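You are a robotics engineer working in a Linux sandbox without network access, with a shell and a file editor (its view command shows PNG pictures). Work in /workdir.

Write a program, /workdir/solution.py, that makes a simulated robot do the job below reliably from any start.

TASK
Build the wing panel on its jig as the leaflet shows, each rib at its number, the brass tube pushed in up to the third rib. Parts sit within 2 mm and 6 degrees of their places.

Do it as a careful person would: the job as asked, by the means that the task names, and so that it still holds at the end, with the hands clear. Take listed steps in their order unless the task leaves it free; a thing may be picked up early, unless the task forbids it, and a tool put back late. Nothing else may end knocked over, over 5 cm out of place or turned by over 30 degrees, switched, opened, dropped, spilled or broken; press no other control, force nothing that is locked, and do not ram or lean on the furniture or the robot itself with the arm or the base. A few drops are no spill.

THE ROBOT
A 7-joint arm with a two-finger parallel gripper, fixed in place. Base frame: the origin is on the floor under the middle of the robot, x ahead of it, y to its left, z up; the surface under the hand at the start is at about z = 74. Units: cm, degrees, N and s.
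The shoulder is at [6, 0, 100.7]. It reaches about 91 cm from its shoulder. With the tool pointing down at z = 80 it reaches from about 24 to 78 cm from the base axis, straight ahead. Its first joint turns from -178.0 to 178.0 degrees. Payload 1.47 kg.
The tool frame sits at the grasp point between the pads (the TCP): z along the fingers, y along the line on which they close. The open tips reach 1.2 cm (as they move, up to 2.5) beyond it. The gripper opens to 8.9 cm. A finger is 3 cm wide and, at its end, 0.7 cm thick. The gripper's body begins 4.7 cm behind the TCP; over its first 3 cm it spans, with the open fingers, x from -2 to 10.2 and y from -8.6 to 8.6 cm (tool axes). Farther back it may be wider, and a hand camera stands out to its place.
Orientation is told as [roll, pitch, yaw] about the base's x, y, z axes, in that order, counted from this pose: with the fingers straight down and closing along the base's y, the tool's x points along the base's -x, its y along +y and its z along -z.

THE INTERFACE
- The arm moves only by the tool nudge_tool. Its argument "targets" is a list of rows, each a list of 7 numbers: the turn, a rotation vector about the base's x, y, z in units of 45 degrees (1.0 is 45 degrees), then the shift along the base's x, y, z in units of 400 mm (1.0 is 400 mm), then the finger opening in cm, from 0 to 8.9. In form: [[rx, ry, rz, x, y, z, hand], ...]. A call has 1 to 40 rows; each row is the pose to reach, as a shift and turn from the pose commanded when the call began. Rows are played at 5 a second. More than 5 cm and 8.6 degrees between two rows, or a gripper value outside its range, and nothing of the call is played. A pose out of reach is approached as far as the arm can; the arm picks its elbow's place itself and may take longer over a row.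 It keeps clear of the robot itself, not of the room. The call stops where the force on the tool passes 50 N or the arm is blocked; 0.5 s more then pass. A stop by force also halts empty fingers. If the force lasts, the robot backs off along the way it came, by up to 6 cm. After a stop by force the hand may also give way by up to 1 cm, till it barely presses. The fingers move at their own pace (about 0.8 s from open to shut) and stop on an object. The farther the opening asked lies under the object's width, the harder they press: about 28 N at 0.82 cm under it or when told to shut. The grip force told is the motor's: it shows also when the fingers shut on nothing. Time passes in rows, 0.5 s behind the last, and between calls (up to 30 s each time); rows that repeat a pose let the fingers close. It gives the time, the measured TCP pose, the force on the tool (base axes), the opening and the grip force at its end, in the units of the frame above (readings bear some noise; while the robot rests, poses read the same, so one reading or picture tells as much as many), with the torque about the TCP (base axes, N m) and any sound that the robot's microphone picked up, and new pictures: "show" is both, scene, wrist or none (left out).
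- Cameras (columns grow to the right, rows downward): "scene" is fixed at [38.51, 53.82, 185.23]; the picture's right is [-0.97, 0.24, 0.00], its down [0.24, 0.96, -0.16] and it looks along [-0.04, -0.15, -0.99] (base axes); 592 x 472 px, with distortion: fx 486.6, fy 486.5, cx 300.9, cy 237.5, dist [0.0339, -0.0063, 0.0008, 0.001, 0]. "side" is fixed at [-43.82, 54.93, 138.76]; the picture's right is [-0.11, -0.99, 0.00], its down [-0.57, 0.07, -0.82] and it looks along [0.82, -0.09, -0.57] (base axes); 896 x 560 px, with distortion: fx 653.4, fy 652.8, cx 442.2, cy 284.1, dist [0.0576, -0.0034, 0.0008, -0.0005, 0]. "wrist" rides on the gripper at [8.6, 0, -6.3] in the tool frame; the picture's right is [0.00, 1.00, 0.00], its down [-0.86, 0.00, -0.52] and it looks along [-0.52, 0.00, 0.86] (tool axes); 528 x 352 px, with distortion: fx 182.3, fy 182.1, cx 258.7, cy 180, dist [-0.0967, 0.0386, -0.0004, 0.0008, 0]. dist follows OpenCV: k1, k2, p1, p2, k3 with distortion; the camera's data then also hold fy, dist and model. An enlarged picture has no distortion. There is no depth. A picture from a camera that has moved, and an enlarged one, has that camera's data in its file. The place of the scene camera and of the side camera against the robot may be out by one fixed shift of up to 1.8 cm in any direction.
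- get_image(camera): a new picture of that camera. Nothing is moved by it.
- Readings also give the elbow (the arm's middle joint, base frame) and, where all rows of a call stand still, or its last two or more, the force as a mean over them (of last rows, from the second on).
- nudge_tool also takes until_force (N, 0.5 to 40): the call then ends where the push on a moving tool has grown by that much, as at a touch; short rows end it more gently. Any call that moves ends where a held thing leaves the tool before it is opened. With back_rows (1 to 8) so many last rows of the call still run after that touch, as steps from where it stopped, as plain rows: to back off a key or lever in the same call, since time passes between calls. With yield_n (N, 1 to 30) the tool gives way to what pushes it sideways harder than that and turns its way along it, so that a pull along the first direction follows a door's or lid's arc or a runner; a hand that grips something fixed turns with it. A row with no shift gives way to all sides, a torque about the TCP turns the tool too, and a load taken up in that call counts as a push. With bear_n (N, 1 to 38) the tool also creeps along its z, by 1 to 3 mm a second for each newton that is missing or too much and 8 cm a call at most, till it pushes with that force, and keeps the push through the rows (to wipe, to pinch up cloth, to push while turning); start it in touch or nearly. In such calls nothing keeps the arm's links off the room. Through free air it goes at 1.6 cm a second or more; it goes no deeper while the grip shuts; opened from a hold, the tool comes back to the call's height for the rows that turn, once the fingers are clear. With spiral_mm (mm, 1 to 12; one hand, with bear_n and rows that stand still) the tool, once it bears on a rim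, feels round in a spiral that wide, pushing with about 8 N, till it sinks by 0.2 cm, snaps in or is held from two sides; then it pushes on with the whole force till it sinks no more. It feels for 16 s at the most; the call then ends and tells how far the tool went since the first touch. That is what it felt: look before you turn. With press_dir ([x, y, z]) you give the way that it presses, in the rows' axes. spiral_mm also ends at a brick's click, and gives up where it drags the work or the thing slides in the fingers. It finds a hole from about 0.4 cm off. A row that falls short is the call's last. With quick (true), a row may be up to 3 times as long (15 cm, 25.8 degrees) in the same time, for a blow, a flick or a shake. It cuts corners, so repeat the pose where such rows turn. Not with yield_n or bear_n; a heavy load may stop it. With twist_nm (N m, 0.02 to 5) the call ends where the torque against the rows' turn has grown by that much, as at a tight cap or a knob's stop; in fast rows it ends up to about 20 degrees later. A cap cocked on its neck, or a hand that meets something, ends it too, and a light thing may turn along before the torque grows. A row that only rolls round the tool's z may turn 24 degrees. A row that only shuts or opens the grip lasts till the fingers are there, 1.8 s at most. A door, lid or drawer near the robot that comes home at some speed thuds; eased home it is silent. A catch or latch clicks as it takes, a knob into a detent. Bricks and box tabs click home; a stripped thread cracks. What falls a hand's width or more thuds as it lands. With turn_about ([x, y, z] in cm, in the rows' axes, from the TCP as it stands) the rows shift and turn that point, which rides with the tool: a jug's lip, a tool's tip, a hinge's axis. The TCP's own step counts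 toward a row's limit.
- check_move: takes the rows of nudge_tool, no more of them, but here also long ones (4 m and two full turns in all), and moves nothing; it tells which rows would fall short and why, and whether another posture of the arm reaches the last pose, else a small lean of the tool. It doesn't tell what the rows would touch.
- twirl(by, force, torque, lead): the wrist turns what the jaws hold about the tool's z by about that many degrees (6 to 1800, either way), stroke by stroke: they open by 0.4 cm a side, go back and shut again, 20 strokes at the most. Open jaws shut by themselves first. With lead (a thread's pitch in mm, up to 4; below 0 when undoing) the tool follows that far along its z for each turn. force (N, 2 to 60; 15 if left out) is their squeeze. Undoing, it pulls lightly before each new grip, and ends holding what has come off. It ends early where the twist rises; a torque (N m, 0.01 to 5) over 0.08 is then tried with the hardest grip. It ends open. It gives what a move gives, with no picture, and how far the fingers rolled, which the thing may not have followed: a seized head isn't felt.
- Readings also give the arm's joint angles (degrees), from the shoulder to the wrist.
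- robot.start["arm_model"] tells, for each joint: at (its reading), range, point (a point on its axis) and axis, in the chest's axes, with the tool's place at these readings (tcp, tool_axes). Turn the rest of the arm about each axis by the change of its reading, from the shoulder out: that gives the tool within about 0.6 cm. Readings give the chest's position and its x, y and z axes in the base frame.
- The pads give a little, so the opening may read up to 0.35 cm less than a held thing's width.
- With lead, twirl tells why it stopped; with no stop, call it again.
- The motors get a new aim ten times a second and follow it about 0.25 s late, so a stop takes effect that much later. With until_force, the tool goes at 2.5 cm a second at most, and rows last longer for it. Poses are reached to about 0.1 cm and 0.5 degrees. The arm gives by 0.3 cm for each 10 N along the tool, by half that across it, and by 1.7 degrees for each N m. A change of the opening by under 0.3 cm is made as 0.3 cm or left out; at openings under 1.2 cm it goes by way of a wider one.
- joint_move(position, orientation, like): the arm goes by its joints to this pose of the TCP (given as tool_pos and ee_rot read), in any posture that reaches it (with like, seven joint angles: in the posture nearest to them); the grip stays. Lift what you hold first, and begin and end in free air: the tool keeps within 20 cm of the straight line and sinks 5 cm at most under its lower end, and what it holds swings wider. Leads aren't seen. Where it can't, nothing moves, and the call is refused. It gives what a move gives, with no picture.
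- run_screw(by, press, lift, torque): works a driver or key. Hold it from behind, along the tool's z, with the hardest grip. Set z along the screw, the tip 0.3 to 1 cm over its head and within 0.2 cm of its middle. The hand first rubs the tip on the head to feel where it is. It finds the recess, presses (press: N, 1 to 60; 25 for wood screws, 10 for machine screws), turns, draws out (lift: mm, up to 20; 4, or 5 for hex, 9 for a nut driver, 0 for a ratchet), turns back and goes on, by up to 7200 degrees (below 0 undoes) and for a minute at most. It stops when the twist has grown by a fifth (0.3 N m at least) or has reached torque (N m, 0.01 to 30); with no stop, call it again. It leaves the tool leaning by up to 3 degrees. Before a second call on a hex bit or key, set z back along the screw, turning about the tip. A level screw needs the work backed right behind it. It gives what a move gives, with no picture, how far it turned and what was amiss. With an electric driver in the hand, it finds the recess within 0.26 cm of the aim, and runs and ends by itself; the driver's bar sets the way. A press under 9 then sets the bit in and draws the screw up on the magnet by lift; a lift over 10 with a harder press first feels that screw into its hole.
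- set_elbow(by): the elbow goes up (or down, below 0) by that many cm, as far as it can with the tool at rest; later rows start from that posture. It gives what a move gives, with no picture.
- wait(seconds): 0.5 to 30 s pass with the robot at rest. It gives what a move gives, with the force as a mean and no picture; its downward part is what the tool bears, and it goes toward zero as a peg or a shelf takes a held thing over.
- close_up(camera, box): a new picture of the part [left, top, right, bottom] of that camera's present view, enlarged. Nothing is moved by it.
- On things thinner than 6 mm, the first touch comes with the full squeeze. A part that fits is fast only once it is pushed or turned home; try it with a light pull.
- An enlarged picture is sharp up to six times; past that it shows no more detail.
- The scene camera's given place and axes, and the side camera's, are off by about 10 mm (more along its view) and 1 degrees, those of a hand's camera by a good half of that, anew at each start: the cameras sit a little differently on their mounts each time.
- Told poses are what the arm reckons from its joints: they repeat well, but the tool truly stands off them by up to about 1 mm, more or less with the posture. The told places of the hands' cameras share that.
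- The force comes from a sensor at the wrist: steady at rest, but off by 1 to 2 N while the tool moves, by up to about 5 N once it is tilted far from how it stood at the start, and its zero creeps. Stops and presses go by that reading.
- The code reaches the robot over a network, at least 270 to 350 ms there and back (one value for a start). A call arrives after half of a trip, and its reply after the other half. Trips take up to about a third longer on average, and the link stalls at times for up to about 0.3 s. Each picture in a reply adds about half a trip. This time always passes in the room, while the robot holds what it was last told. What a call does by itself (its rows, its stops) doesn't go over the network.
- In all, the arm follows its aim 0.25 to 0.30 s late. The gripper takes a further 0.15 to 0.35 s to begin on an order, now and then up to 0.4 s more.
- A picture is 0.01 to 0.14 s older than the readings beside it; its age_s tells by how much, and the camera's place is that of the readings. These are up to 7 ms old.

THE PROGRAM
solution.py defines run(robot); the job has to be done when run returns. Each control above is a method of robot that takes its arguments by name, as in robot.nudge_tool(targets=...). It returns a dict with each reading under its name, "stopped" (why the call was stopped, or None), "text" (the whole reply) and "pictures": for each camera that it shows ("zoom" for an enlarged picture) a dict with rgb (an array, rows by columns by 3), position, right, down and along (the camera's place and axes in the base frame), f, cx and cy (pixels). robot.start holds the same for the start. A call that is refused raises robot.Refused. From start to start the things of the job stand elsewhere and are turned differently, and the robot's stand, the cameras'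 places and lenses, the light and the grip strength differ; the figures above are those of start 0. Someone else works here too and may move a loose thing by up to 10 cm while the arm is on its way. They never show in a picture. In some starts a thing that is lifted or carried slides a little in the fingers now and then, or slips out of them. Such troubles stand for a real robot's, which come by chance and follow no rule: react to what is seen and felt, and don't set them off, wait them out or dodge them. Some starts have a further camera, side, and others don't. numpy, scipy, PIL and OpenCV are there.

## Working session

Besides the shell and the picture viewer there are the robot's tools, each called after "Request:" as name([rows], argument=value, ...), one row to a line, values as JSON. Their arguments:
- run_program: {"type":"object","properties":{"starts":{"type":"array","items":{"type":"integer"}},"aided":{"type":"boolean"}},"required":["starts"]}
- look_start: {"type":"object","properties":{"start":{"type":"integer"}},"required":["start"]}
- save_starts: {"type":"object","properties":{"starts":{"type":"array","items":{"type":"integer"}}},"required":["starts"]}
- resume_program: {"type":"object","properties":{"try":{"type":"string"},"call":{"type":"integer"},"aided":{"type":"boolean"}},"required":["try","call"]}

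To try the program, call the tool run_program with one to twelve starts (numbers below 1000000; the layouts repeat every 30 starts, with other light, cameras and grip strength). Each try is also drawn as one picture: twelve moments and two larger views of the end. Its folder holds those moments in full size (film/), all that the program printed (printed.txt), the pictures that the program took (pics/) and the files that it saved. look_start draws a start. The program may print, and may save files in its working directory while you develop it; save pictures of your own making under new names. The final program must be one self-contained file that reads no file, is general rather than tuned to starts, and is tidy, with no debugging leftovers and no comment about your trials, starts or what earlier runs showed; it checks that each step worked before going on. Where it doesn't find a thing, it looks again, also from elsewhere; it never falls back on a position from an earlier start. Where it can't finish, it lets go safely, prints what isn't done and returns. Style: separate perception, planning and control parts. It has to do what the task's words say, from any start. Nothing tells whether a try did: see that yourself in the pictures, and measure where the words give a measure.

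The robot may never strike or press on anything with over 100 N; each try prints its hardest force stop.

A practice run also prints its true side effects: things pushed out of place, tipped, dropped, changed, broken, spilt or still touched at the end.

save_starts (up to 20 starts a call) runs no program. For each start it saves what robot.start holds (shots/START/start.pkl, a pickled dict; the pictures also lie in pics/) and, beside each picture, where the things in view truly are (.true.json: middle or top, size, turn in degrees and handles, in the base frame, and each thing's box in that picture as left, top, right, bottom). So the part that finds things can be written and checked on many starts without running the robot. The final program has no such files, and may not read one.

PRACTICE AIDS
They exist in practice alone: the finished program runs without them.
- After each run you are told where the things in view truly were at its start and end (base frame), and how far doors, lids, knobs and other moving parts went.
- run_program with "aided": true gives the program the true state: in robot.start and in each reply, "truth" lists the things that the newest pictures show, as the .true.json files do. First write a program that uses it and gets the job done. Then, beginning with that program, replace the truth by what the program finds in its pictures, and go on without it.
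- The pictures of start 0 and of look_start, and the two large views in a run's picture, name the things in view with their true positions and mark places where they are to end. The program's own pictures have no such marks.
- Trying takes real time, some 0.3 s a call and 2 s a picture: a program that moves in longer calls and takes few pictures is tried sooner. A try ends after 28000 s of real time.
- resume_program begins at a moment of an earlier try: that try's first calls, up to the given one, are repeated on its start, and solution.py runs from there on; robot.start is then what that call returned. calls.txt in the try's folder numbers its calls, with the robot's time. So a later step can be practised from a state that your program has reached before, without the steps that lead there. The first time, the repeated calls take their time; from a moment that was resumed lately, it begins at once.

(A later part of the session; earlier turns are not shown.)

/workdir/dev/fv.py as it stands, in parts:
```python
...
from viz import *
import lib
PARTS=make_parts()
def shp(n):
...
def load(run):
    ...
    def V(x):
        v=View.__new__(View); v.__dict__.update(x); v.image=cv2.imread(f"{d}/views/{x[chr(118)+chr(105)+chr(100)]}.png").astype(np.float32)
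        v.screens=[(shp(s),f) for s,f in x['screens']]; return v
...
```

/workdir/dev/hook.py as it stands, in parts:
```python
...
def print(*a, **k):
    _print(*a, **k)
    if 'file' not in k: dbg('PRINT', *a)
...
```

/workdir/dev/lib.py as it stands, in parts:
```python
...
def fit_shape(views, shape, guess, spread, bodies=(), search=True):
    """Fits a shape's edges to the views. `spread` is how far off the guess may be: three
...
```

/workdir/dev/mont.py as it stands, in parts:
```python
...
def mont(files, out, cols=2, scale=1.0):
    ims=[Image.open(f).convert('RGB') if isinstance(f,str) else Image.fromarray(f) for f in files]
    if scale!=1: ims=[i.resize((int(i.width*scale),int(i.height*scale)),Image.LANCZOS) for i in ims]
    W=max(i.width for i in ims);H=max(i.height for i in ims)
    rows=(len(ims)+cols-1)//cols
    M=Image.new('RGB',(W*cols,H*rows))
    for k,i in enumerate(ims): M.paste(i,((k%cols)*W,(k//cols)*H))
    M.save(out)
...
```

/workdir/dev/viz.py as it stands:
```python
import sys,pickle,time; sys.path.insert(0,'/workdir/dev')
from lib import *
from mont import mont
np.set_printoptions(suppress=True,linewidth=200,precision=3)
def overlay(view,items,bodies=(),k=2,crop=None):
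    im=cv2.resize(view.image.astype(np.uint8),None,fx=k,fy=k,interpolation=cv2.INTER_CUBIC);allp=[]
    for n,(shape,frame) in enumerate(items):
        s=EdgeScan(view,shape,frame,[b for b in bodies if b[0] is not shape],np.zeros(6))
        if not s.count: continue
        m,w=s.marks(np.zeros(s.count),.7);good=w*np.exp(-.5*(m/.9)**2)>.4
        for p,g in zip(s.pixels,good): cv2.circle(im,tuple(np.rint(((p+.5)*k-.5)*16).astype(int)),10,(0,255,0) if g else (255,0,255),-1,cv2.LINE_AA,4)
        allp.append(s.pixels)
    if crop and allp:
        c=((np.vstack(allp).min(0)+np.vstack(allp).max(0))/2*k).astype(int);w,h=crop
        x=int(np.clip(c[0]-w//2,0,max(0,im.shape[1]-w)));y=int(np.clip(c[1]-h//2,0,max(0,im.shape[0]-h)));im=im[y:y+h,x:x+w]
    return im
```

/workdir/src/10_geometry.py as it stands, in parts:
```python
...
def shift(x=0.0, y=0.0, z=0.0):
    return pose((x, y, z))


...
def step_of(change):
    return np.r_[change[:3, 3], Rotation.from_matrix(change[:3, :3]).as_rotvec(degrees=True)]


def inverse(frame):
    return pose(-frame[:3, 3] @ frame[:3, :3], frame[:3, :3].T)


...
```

View /workdir/v/m.png

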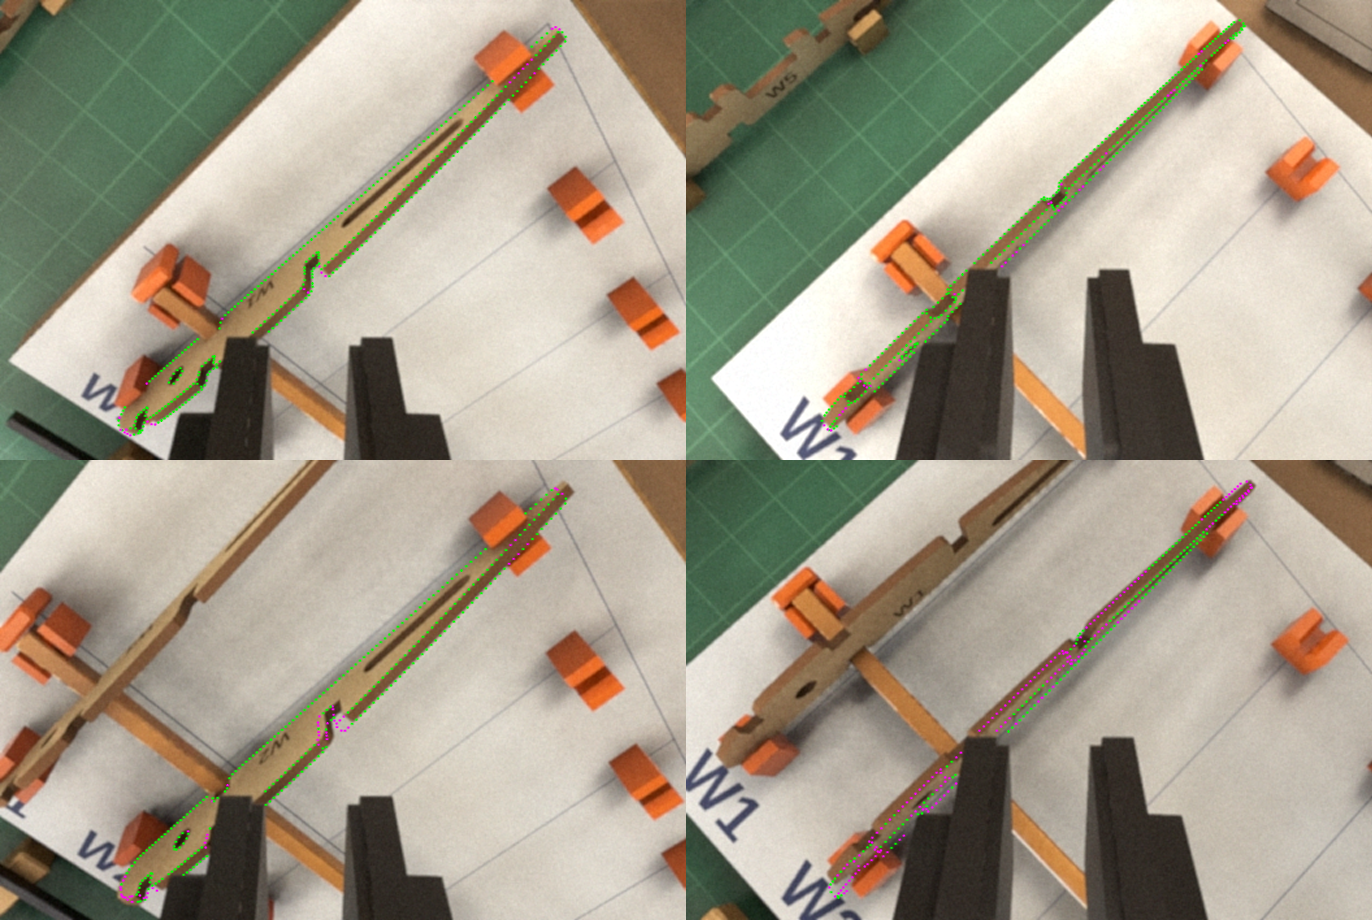

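```bash
cd /workdir && cat > dev/t6.py <<'E'
import sys; sys.path.insert(0,'/workdir/dev')
from fv import *
get=load('012'); ims=[]
for n in (25,32,40):
    f=get(n)
    for vs in ([f['views'][0]],[f['views'][1]],f['views']):
        a=fit_shape(vs,f['shape'],f['guess'],np.array(f['spread'])*.3,f['bodies'])
        print(n,len(vs),step_of(inverse(f['guess'])@a.pose).round(2),round(a.match,2),a.count)
    if n==32:
        for v in f['views']: ims.append(overlay(v,[(f['shape'],f['guess'])],f['bodies'],2))
mont(ims,'v/m.png',1)
E
python3 dev/t6.py; grep jig_offset runs/012_start0/debug.txt | head -12
```

```text
25 1 [ 0.06 -0.04 -0.01 -0.01 -0.07  0.06] 0.8 355
25 1 [ 0.05 -0.05 -0.03 -0.05  0.32 -0.11] 0.78 361
25 2 [ 0.06 -0.06 -0.03 -0.22  0.1  -0.04] 0.79 716
32 1 [ 0.18 -0.06  0.1  -0.3   0.93  0.6 ] 0.74 332
32 1 [-0.07  0.03 -0.01 -0.16 -0.11 -0.8 ] 0.68 354
32 2 [-0.05  0.01  0.1  -0.11 -0.04 -0.81] 0.49 698
40 1 [ 0.16 -0.01  0.05 -0.17  1.34  0.56] 0.73 340
40 1 [-0.1   0.02  0.01 -0.18 -0.13 -0.79] 0.59 360
40 2 [ 0.13  0.02  0.1  -0.19  1.21  0.55] 0.56 670
[62]   fit#10 jig_offset JIG d [ 0.   -0.03  0.02  0.    0.01 -0.08] m 0.78 619
[73]   fit#13 jig_offset JIG d [-0.04  0.01  0.02 -0.    0.03 -0.01] m 0.81 713
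[76]   fit#14 jig_offset JIG d [-0.06  0.08  0.04  0.02  0.02  0.01] m 0.78 631
[79]   fit#15 jig_offset JIG d [ 0.01  0.03  0.01  0.02 -0.03  0.  ] m 0.8 909
[82]   fit#16 jig_offset JIG d [ 0.04 -0.04 -0.   -0.   -0.    0.03] m 0.77 665
[97]   fit#20 jig_offset JIG d [-0.03 -0.01 -0.    0.01  0.01 -0.02] m 0.78 736
[106]   fit#23 jig_offset JIG d [-0.05  0.03  0.01 -0.    0.02 -0.03] m 0.73 603
[109]   fit#24 jig_offset JIG d [-0.06  0.1   0.03  0.01  0.02  0.01] m 0.8 556
[126]   fit#27 jig_offset JIG d [ 0.01  0.   -0.01  0.01  0.02  0.02] m 0.79 862
[137]   fit#30 jig_offset JIG d [-0.02  0.02  0.01 -0.01  0.02 -0.01] m 0.81 608
[140]   fit#31 jig_offset JIG d [-0.06  0.09  0.05  0.02  0.02  0.  ] m 0.76 621
[155]   fit#35 jig_offset JIG d [-0.02  0.   -0.    0.01  0.03  0.01] m 0.78 846
```

View /workdir/v/m.png

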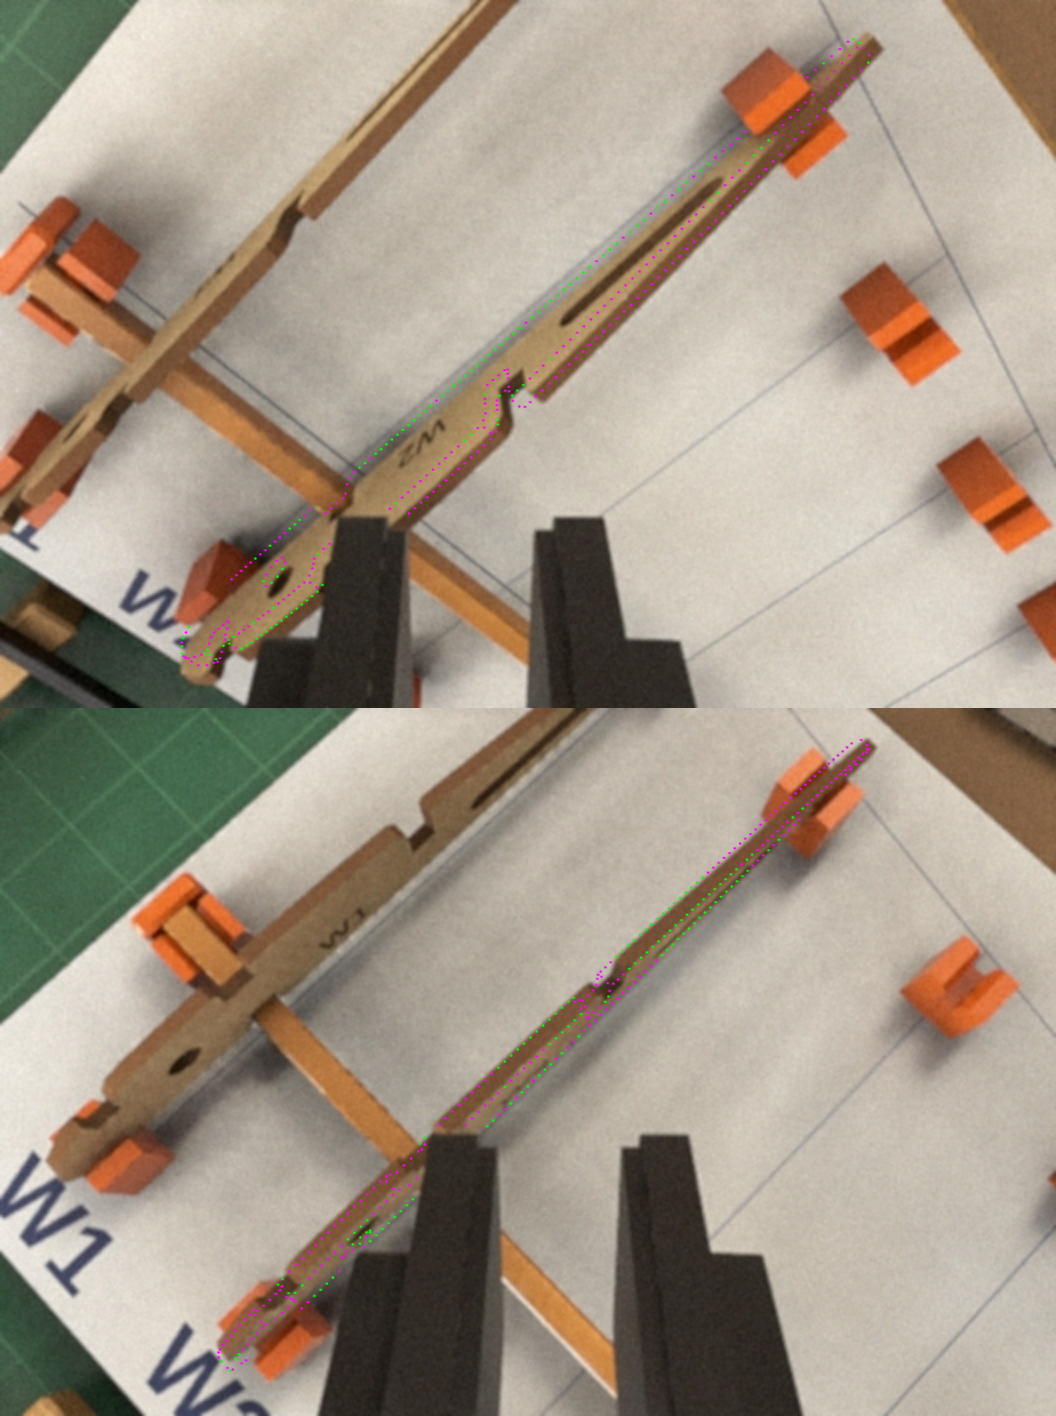

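```bash
cd /workdir && cat > dev/t6.py <<'E'
import sys; sys.path.insert(0,'/workdir/dev')
from fv import *
get=load('012'); ims=[]
for n in (32,40,48,56,64):
    f=get(n)
    for z in (0.3,.6):
        a=fit_shape(f['views'],f['shape'],shift(z=z)@f['guess'],np.array(f['spread']),f['bodies'])
        print(n,z,step_of(inverse(f['guess'])@a.pose).round(2),round(a.match,2),a.count)
E
python3 dev/t6.py
```

```text
32 0.3 [ 0.14 -0.11  0.2  -0.64  0.98  0.47] 0.58 664
32 0.6 [ 0.   -0.09  0.55 -2.91  0.24 -0.46] 0.64 697
40 0.3 [ 0.11  0.18  0.17 -1.    0.89  0.34] 0.59 672
40 0.6 [-0.04  0.04  0.55 -2.83  0.45 -0.53] 0.62 708
48 0.3 [ 0.13 -0.1   0.18 -0.85  0.95  0.37] 0.59 680
48 0.6 [-0.01 -0.07  0.53 -2.89  0.35 -0.49] 0.66 712
56 0.3 [ 0.16  0.05  0.2  -0.84  1.31  0.69] 0.55 658
56 0.6 [ 0.03  0.19  0.53 -2.99  0.3  -0.17] 0.63 692
64 0.3 [0.15 0.11 0.12 0.12 1.29 0.69] 0.58 655
64 0.6 [-0.03  0.27  0.58 -3.09  0.33 -0.61] 0.63 699
```

```bash
cd /workdir && python3 - <<'E'
import re
s=open('dev/fv.py').read()
s=s.replace('''v.image=cv2.imread(f"{d}/views/{x[chr(118)+chr(105)+chr(100)]}.png").astype(np.float32)''','''p=f"{d}/views/{x['vid']}"; v.image=(cv2.imread(p+'.png') if os.path.exists(p+'.png') else np.load(p+'.npy')).astype(np.float32)''').replace("import lib\n","import lib,os\n")
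open('dev/fv.py','w').write(s)
E
for r in 009 010 011; do echo == $r; grep 'fit#' runs/${r}_start4/debug.txt | grep -v -e jig_offset -e blobs | cut -c1-120; done
```

```text
== 009
[23]   fit#0 survey_rods rear stringer d [-0.01 -0.01 -0.03  0.    0.01  0.02] m 0.69 474
[23]   fit#1 survey_rods rear stringer d [-0.01 -0.07 -0.03 -0.    0.01  0.01] m 0.76 468
[23]   fit#2 survey_rods lower spar d [-0.01 -0.02 -0.02 -0.    0.01 -0.03] m 0.87 474
[23]   fit#3 survey_rods lower spar d [-0.    0.28 -0.02  0.    0.02 -0.04] m 0.86 468
[25]   fit#4 survey_tube joiner tube d [-0.08 -0.01 -0.01 -0.    0.    0.  ] m 0.83 174
[38]   fit#6 best servo mount [ 43.01  -5.22   0.64  -0.13  -0.62 176.12] m 0.66 1144 t 2.8
[42]   fit#7 best servo [  31.85   -9.66    1.47   -2.29   -4.99 -166.35] m 0.46 794 t 2.7
[42]   fit#8 best servo [  31.85   -9.68    1.44    0.06   -4.95 -165.84] m 0.44 789 t 11.8
[48]   fit#10 best servo [  31.81   -9.57    1.5    -0.39    0.37 -165.61] m 0.47 847 t 2.8
[48]   fit#11 best servo [ 32.15  -9.45   1.81 -14.21  89.08   6.67] m 0.3 648 t 12.3
[54]   fit#13 best servo [  31.8    -9.57    1.47   -0.41    0.31 -165.52] m 0.46 845 t 3.0
[54]   fit#14 best servo [  31.82   -9.64    1.5     0.31   -5.39 -165.59] m 0.43 799 t 12.0
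[61]   fit#16 best servo [  31.8    -9.58    1.46   -0.36    0.46 -165.62] m 0.47 835 t 2.7
[61]   fit#17 best servo [  31.8    -9.58    1.46   -0.3     0.46 -165.63] m 0.47 834 t 11.4
[65]   fit#18 pick lower spar d [ 0.05  0.06  0.02 -0.    0.03  0.04] m 0.96 356
[76]   fit#19 measure_hold lower spar d [ 0.01  0.01 -0.11  0.   -0.45  0.12] m 0.78 307
[77]   fit#20 register JIG d [ 0.03  0.02  0.03  0.01  0.   -0.02] m 0.81 724
[85]   fit#21 register JIG d [-0.01  0.02  0.01 -0.    0.01  0.02] m 0.8 845
[88]   fit#22 register JIG d [ 0.01 -0.05  0.01  0.   -0.01 -0.03] m 0.8 798
[88]   fit#23 inspect lower spar d [-0.14 -0.09 -0.06  1.01 -0.01  0.05] m 0.69 699
[92]   fit#24 pick rib W1 d [-0.01 -0.06  0.03  0.03 -0.02  0.11] m 0.86 374
[104]   fit#25 measure_hold rib W1 d [ 0.    0.13 -0.16  0.75  0.39  0.46] m 0.89 219
[105]   fit#26 register JIG d [-0.02 -0.   -0.   -0.    0.    0.02] m 0.82 745
[114]   fit#27 register JIG d [ 0.01  0.01  0.02 -0.01 -0.01  0.06] m 0.8 929
[114]   fit#28 inspect rib W1 d [-0.06  0.06  0.1   0.49  1.06  0.05] m 0.85 302
[118]   fit#29 pick rib W2 d [ 0.12  0.01  0.    0.02 -0.1   0.1 ] m 0.84 371
[128]   fit#30 measure_hold rib W2 d [-0.    0.13 -0.1   0.2   0.25  0.05] m 0.88 207
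[129]   fit#31 register JIG d [-0.01 -0.02  0.   -0.01 -0.    0.04] m 0.81 849
[136]   fit#32 register JIG d [-0.03  0.01  0.02 -0.01 -0.01  0.03] m 0.81 950
[136]   fit#33 inspect rib W2 d [-0.03  0.04  0.06  0.5   0.79  0.15] m 0.82 277
== 010
[150]   fit#1 best servo [  31.81   -9.63    1.47   -0.25    0.19 -165.28] m 0.69 935 t 3.1
[154]   fit#2 pick rib W3 d [ 0.06  0.05  0.    0.02 -0.03  0.  ] m 0.87 349
[166]   fit#3 measure_hold rib W3 d [ 0.01 -0.08 -0.05  0.76  0.34 -0.06] m 0.91 200
[166]   fit#4 measure_hold rib W3 d [ 0.02 -0.01  0.   -0.01  0.09 -0.02] m 0.87 205
[167]   fit#5 register JIG d [ 0.01  0.05  0.03 -0.   -0.03 -0.02] m 0.85 931
[175]   fit#6 register JIG d [ 0.    0.    0.01 -0.01 -0.02  0.04] m 0.81 926
[175]   fit#7 inspect rib W3 d [-0.03  0.07  0.03  0.33  0.64  0.07] m 0.87 265
[179]   fit#8 pick rib W4 d [ 0.01 -0.09  0.01  0.02  0.01  0.05] m 0.78 334
[191]   fit#9 measure_hold rib W4 d [ 0.02  0.07 -0.05 -0.05  0.14 -0.02] m 0.85 178
[191]   fit#10 measure_hold rib W4 d [ 0.02 -0.   -0.    0.    0.05  0.  ] m 0.8 183
[192]   fit#11 register JIG d [ 0.01 -0.02  0.02 -0.02 -0.01  0.04] m 0.81 938
[200]   fit#12 register JIG d [ 0.   -0.02  0.01 -0.01 -0.01  0.03] m 0.8 861
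[200]   fit#13 inspect rib W4 d [-0.04  0.04  0.08  0.38  0.8   0.03] m 0.85 265
[204]   fit#14 pick rib W5 d [ 0.03 -0.05  0.02  0.01  0.04 -0.07] m 0.8 215
[214]   fit#15 measure_hold rib W5 d [ 0.    0.11 -0.1   0.23  0.17  0.01] m 0.86 168
[214]   fit#16 measure_hold rib W5 d [ 0.01  0.   -0.    0.    0.06  0.06] m 0.8 182
[215]   fit#17 register JIG d [ 0.02 -0.04 -0.   -0.01 -0.03  0.02] m 0.82 855
[224]   fit#18 register JIG d [ 0.02 -0.04 -0.01 -0.01 -0.01  0.02] m 0.8 769
[224]   fit#19 inspect rib W5 d [-0.02  0.08  0.08  0.53  0.53  0.27] m 0.82 261
[228]   fit#20 pick rib W6 d [-0.02  0.02 -0.    0.01  0.04 -0.04] m 0.78 293
[240]   fit#21 measure_hold rib W6 d [ 0.01  0.04  0.02 -0.06 -0.02  0.2 ] m 0.81 167
[240]   fit#22 measure_hold rib W6 d [0.   0.   0.   0.   0.03 0.16] m 0.73 121
[241]   fit#23 register JIG d [-0.   -0.06 -0.03 -0.01 -0.02 -0.01] m 0.83 758
[250]   fit#24 register JIG d [ 0.02 -0.03  0.01 -0.01 -0.01  0.01] m 0.83 697
[250]   fit#25 inspect rib W6 d [-0.08  0.07  0.13  0.17  1.25 -0.01] m 0.84 225
[254]   fit#26 pick rib W7 d [ 0.06 -0.    0.    0.02 -0.03 -0.06] m 0.76 199
[266]   fit#27 measure_hold rib W7 d [ 0.01 -0.1   0.21 -0.63  0.29  0.27] m 0.78 150
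[266]   fit#28 measure_hold rib W7 d [ 0.01  0.   -0.    0.    0.09  0.21] m 0.79 153
[267]   fit#29 register JIG d [ 0.    0.   -0.01 -0.01 -0.02  0.  ] m 0.86 707
[276]   fit#30 register JIG d [ 0.03 -0.05  0.   -0.01 -0.01  0.  ] m 0.83 602
[276]   fit#31 inspect rib W7 d [-0.07  0.12  0.06  0.21  1.25 -0.13] m 0.81 211
[280]   fit#32 pick rib W8 d [-0.   -0.01  0.02 -0.   -0.04 -0.15] m 0.85 263
[292]   fit#33 measure_hold rib W8 d [ 0.02  0.11 -0.03  0.63  0.19  0.2 ] m 0.81 113
[292]   fit#34 measure_hold rib W8 d [ 0.02  0.   -0.    0.01  0.06  0.16] m 0.72 107
[293]   fit#35 register JIG d [ 0.02 -0.04 -0.01 -0.01  0.   -0.04] m 0.84 526
[302]   fit#36 register JIG d [ 0.01 -0.04 -0.01 -0.01 -0.    0.01] m 0.85 545
[302]   fit#37 inspect rib W8 d [ 0.04 -0.08 -0.02 -0.29 -0.25 -0.13] m 0.85 192
[305]   fit#38 pick servo mount d [-0.01 -0.   -0.03 -0.31  0.2  -0.02] m 0.75 302
[315]   fit#39 measure_hold servo mount d [-0.04  0.02  0.07 -0.12 -2.81  0.48] m 0.49 272
[315]   fit#40 measure_hold servo mount d [-0.03  0.01 -0.01 -0.02  0.03  0.09] m 0.5 294
[316]   fit#41 register JIG d [ 0.01  0.01  0.   -0.   -0.01 -0.02] m 0.87 511
[325]   fit#42 register JIG d [ 0.   -0.02  0.01 -0.01 -0.02  0.05] m 0.87 781
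[325]   fit#43 inspect servo mount d [ 0.05 -0.09 -0.03 -0.26  0.08 -0.15] m 0.92 297
[328]   fit#44 pick servo d [-0.01  0.06  0.03  0.36  0.52 -0.13] m 0.71 340
[338]   fit#45 measure_hold servo d [-0.1   0.02  0.01 -0.62 -0.12  0.42] m 0.44 317
[338]   fit#46 measure_hold servo d [-0.06  0.03 -0.02 -0.01 -0.02 -0.01] m 0.39 315
[339]   fit#47 register JIG d [ 0.02  0.02  0.01  0.   -0.   -0.01] m 0.85 535
[346]   fit#48 register JIG d [ 0.01 -0.01  0.03 -0.01 -0.02  0.04] m 0.87 789
[346]   fit#49 inspect servo d [ 0.15 -0.09 -0.07 -0.37  0.06 -0.43] m 0.64 330
[350]   fit#50 pick rear stringer d [ 0.03  0.04  0.01 -0.   -0.01 -0.01] m 0.8 335
[362]   fit#51 measure_hold rear stringer d [ 0.03  0.01 -0.04 -0.    0.3  -0.06] m 0.7 220
[362]   fit#52 measure_hold rear stringer d [-0.    0.01 -0.   -0.    0.   -0.04] m 0.69 223
[363]   fit#53 register JIG d [ 0.01 -0.    0.02  0.   -0.01 -0.03] m 0.86 503
[372]   fit#54 register JIG d [-0.02  0.02  0.02 -0.    0.    0.04] m 0.86 682
[375]   fit#55 register JIG d [-0.02  0.   -0.01 -0.01 -0.   -0.01] m 0.85 660
[375]   fit#56 inspect rear stringer d [-0.08 -0.17 -0.14  1.52 -0.04 -0.13] m 0.64 658
[379]   fit#57 pick rear stringer d [ 0.03  0.06  0.   -0.   -0.02  0.01] m 0.87 354
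[391]   fit#58 measure_hold rear stringer d [ 0.05  0.   -0.16  0.   -0.97  0.37] m 0.73 255
[391]   fit#59 measure_hold rear stringer d [-0.    0.   -0.    0.    0.02  0.35] m 0.71 256
[392]   fit#60 register JIG d [0.01 0.02 0.03 0.01 0.01 0.01] m 0.86 422
[401]   fit#61 register JIG d [-0.03 -0.01  0.01  0.    0.01 -0.01] m 0.82 475
[404]   fit#62 register JIG d [-0.   -0.02  0.01  0.   -0.01 -0.01] m 0.81 505
[404]   fit#63 inspect rear stringer d [ 0.07 -0.04  0.06  0.61 -0.11 -0.05] m 0.66 695
[408]   fit#64 pick lower spar d [ 0.02  0.05  0.03 -0.    0.04 -0.  ] m 0.95 357
[418]   fit#65 measure_hold lower spar d [-0.   -0.    0.05 -0.   -0.07 -0.04] m 0.87 303
[418]   fit#66 measure_hold lower spar d [-0.   -0.    0.    0.    0.03 -0.05] m 0.87 304
[419]   fit#67 register JIG d [ 0.01 -0.01  0.   -0.01 -0.   -0.05] m 0.87 446
[426]   fit#68 register JIG d [-0.01  0.    0.01  0.    0.01  0.02] m 0.86 616
[429]   fit#69 register JIG d [ 0.   -0.05  0.02  0.01 -0.01  0.05] m 0.85 609
[429]   fit#70 inspect lower spar d [-0.06  0.11  0.02  0.66  0.14 -0.03] m 0.83 697
== 011
[432]   fit#0 pick joiner tube d [ 0.01  0.09 -0.01 -0.    0.03  0.01] m 0.69 187
[446]   fit#1 measure_hold joiner tube d [-0.02  0.01  0.03  0.   -0.18 -0.07] m 0.79 111
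[446]   fit#2 measure_hold joiner tube d [-0.    0.01  0.   -0.   -0.01  0.01] m 0.73 104
[447]   fit#3 register JIG d [-0.03  0.03  0.    0.   -0.   -0.02] m 0.65 121
[451]   fit#4 run rib W1 d [ 0.01  0.1   0.01 -0.   -0.    0.  ] m 0.57 26
[454]   fit#5 run rib W1 d [-0.   -0.09  0.08 -0.02  0.01  0.01] m 0.44 30
```

```bash
cd /workdir && cat > dev/t6.py <<'E'
import sys; sys.path.insert(0,'/workdir/dev')
from fv import *
get=load('012'); ims=[]
for n in (11,21,28):
    f=get(n)
    for v in f['views']: ims.append(overlay(v,[(f['shape'],f['guess'])],f['bodies'],2)[:,378:678]); print(v.focal)
mont(ims,'v/m.png',6)
E
python3 dev/t6.py
```

```text
[284.2 284.2]
[427.5 427.5]
[277. 277.]
[705.3 705.3]
[342.9 342.9]
[643.7 643.7]
```

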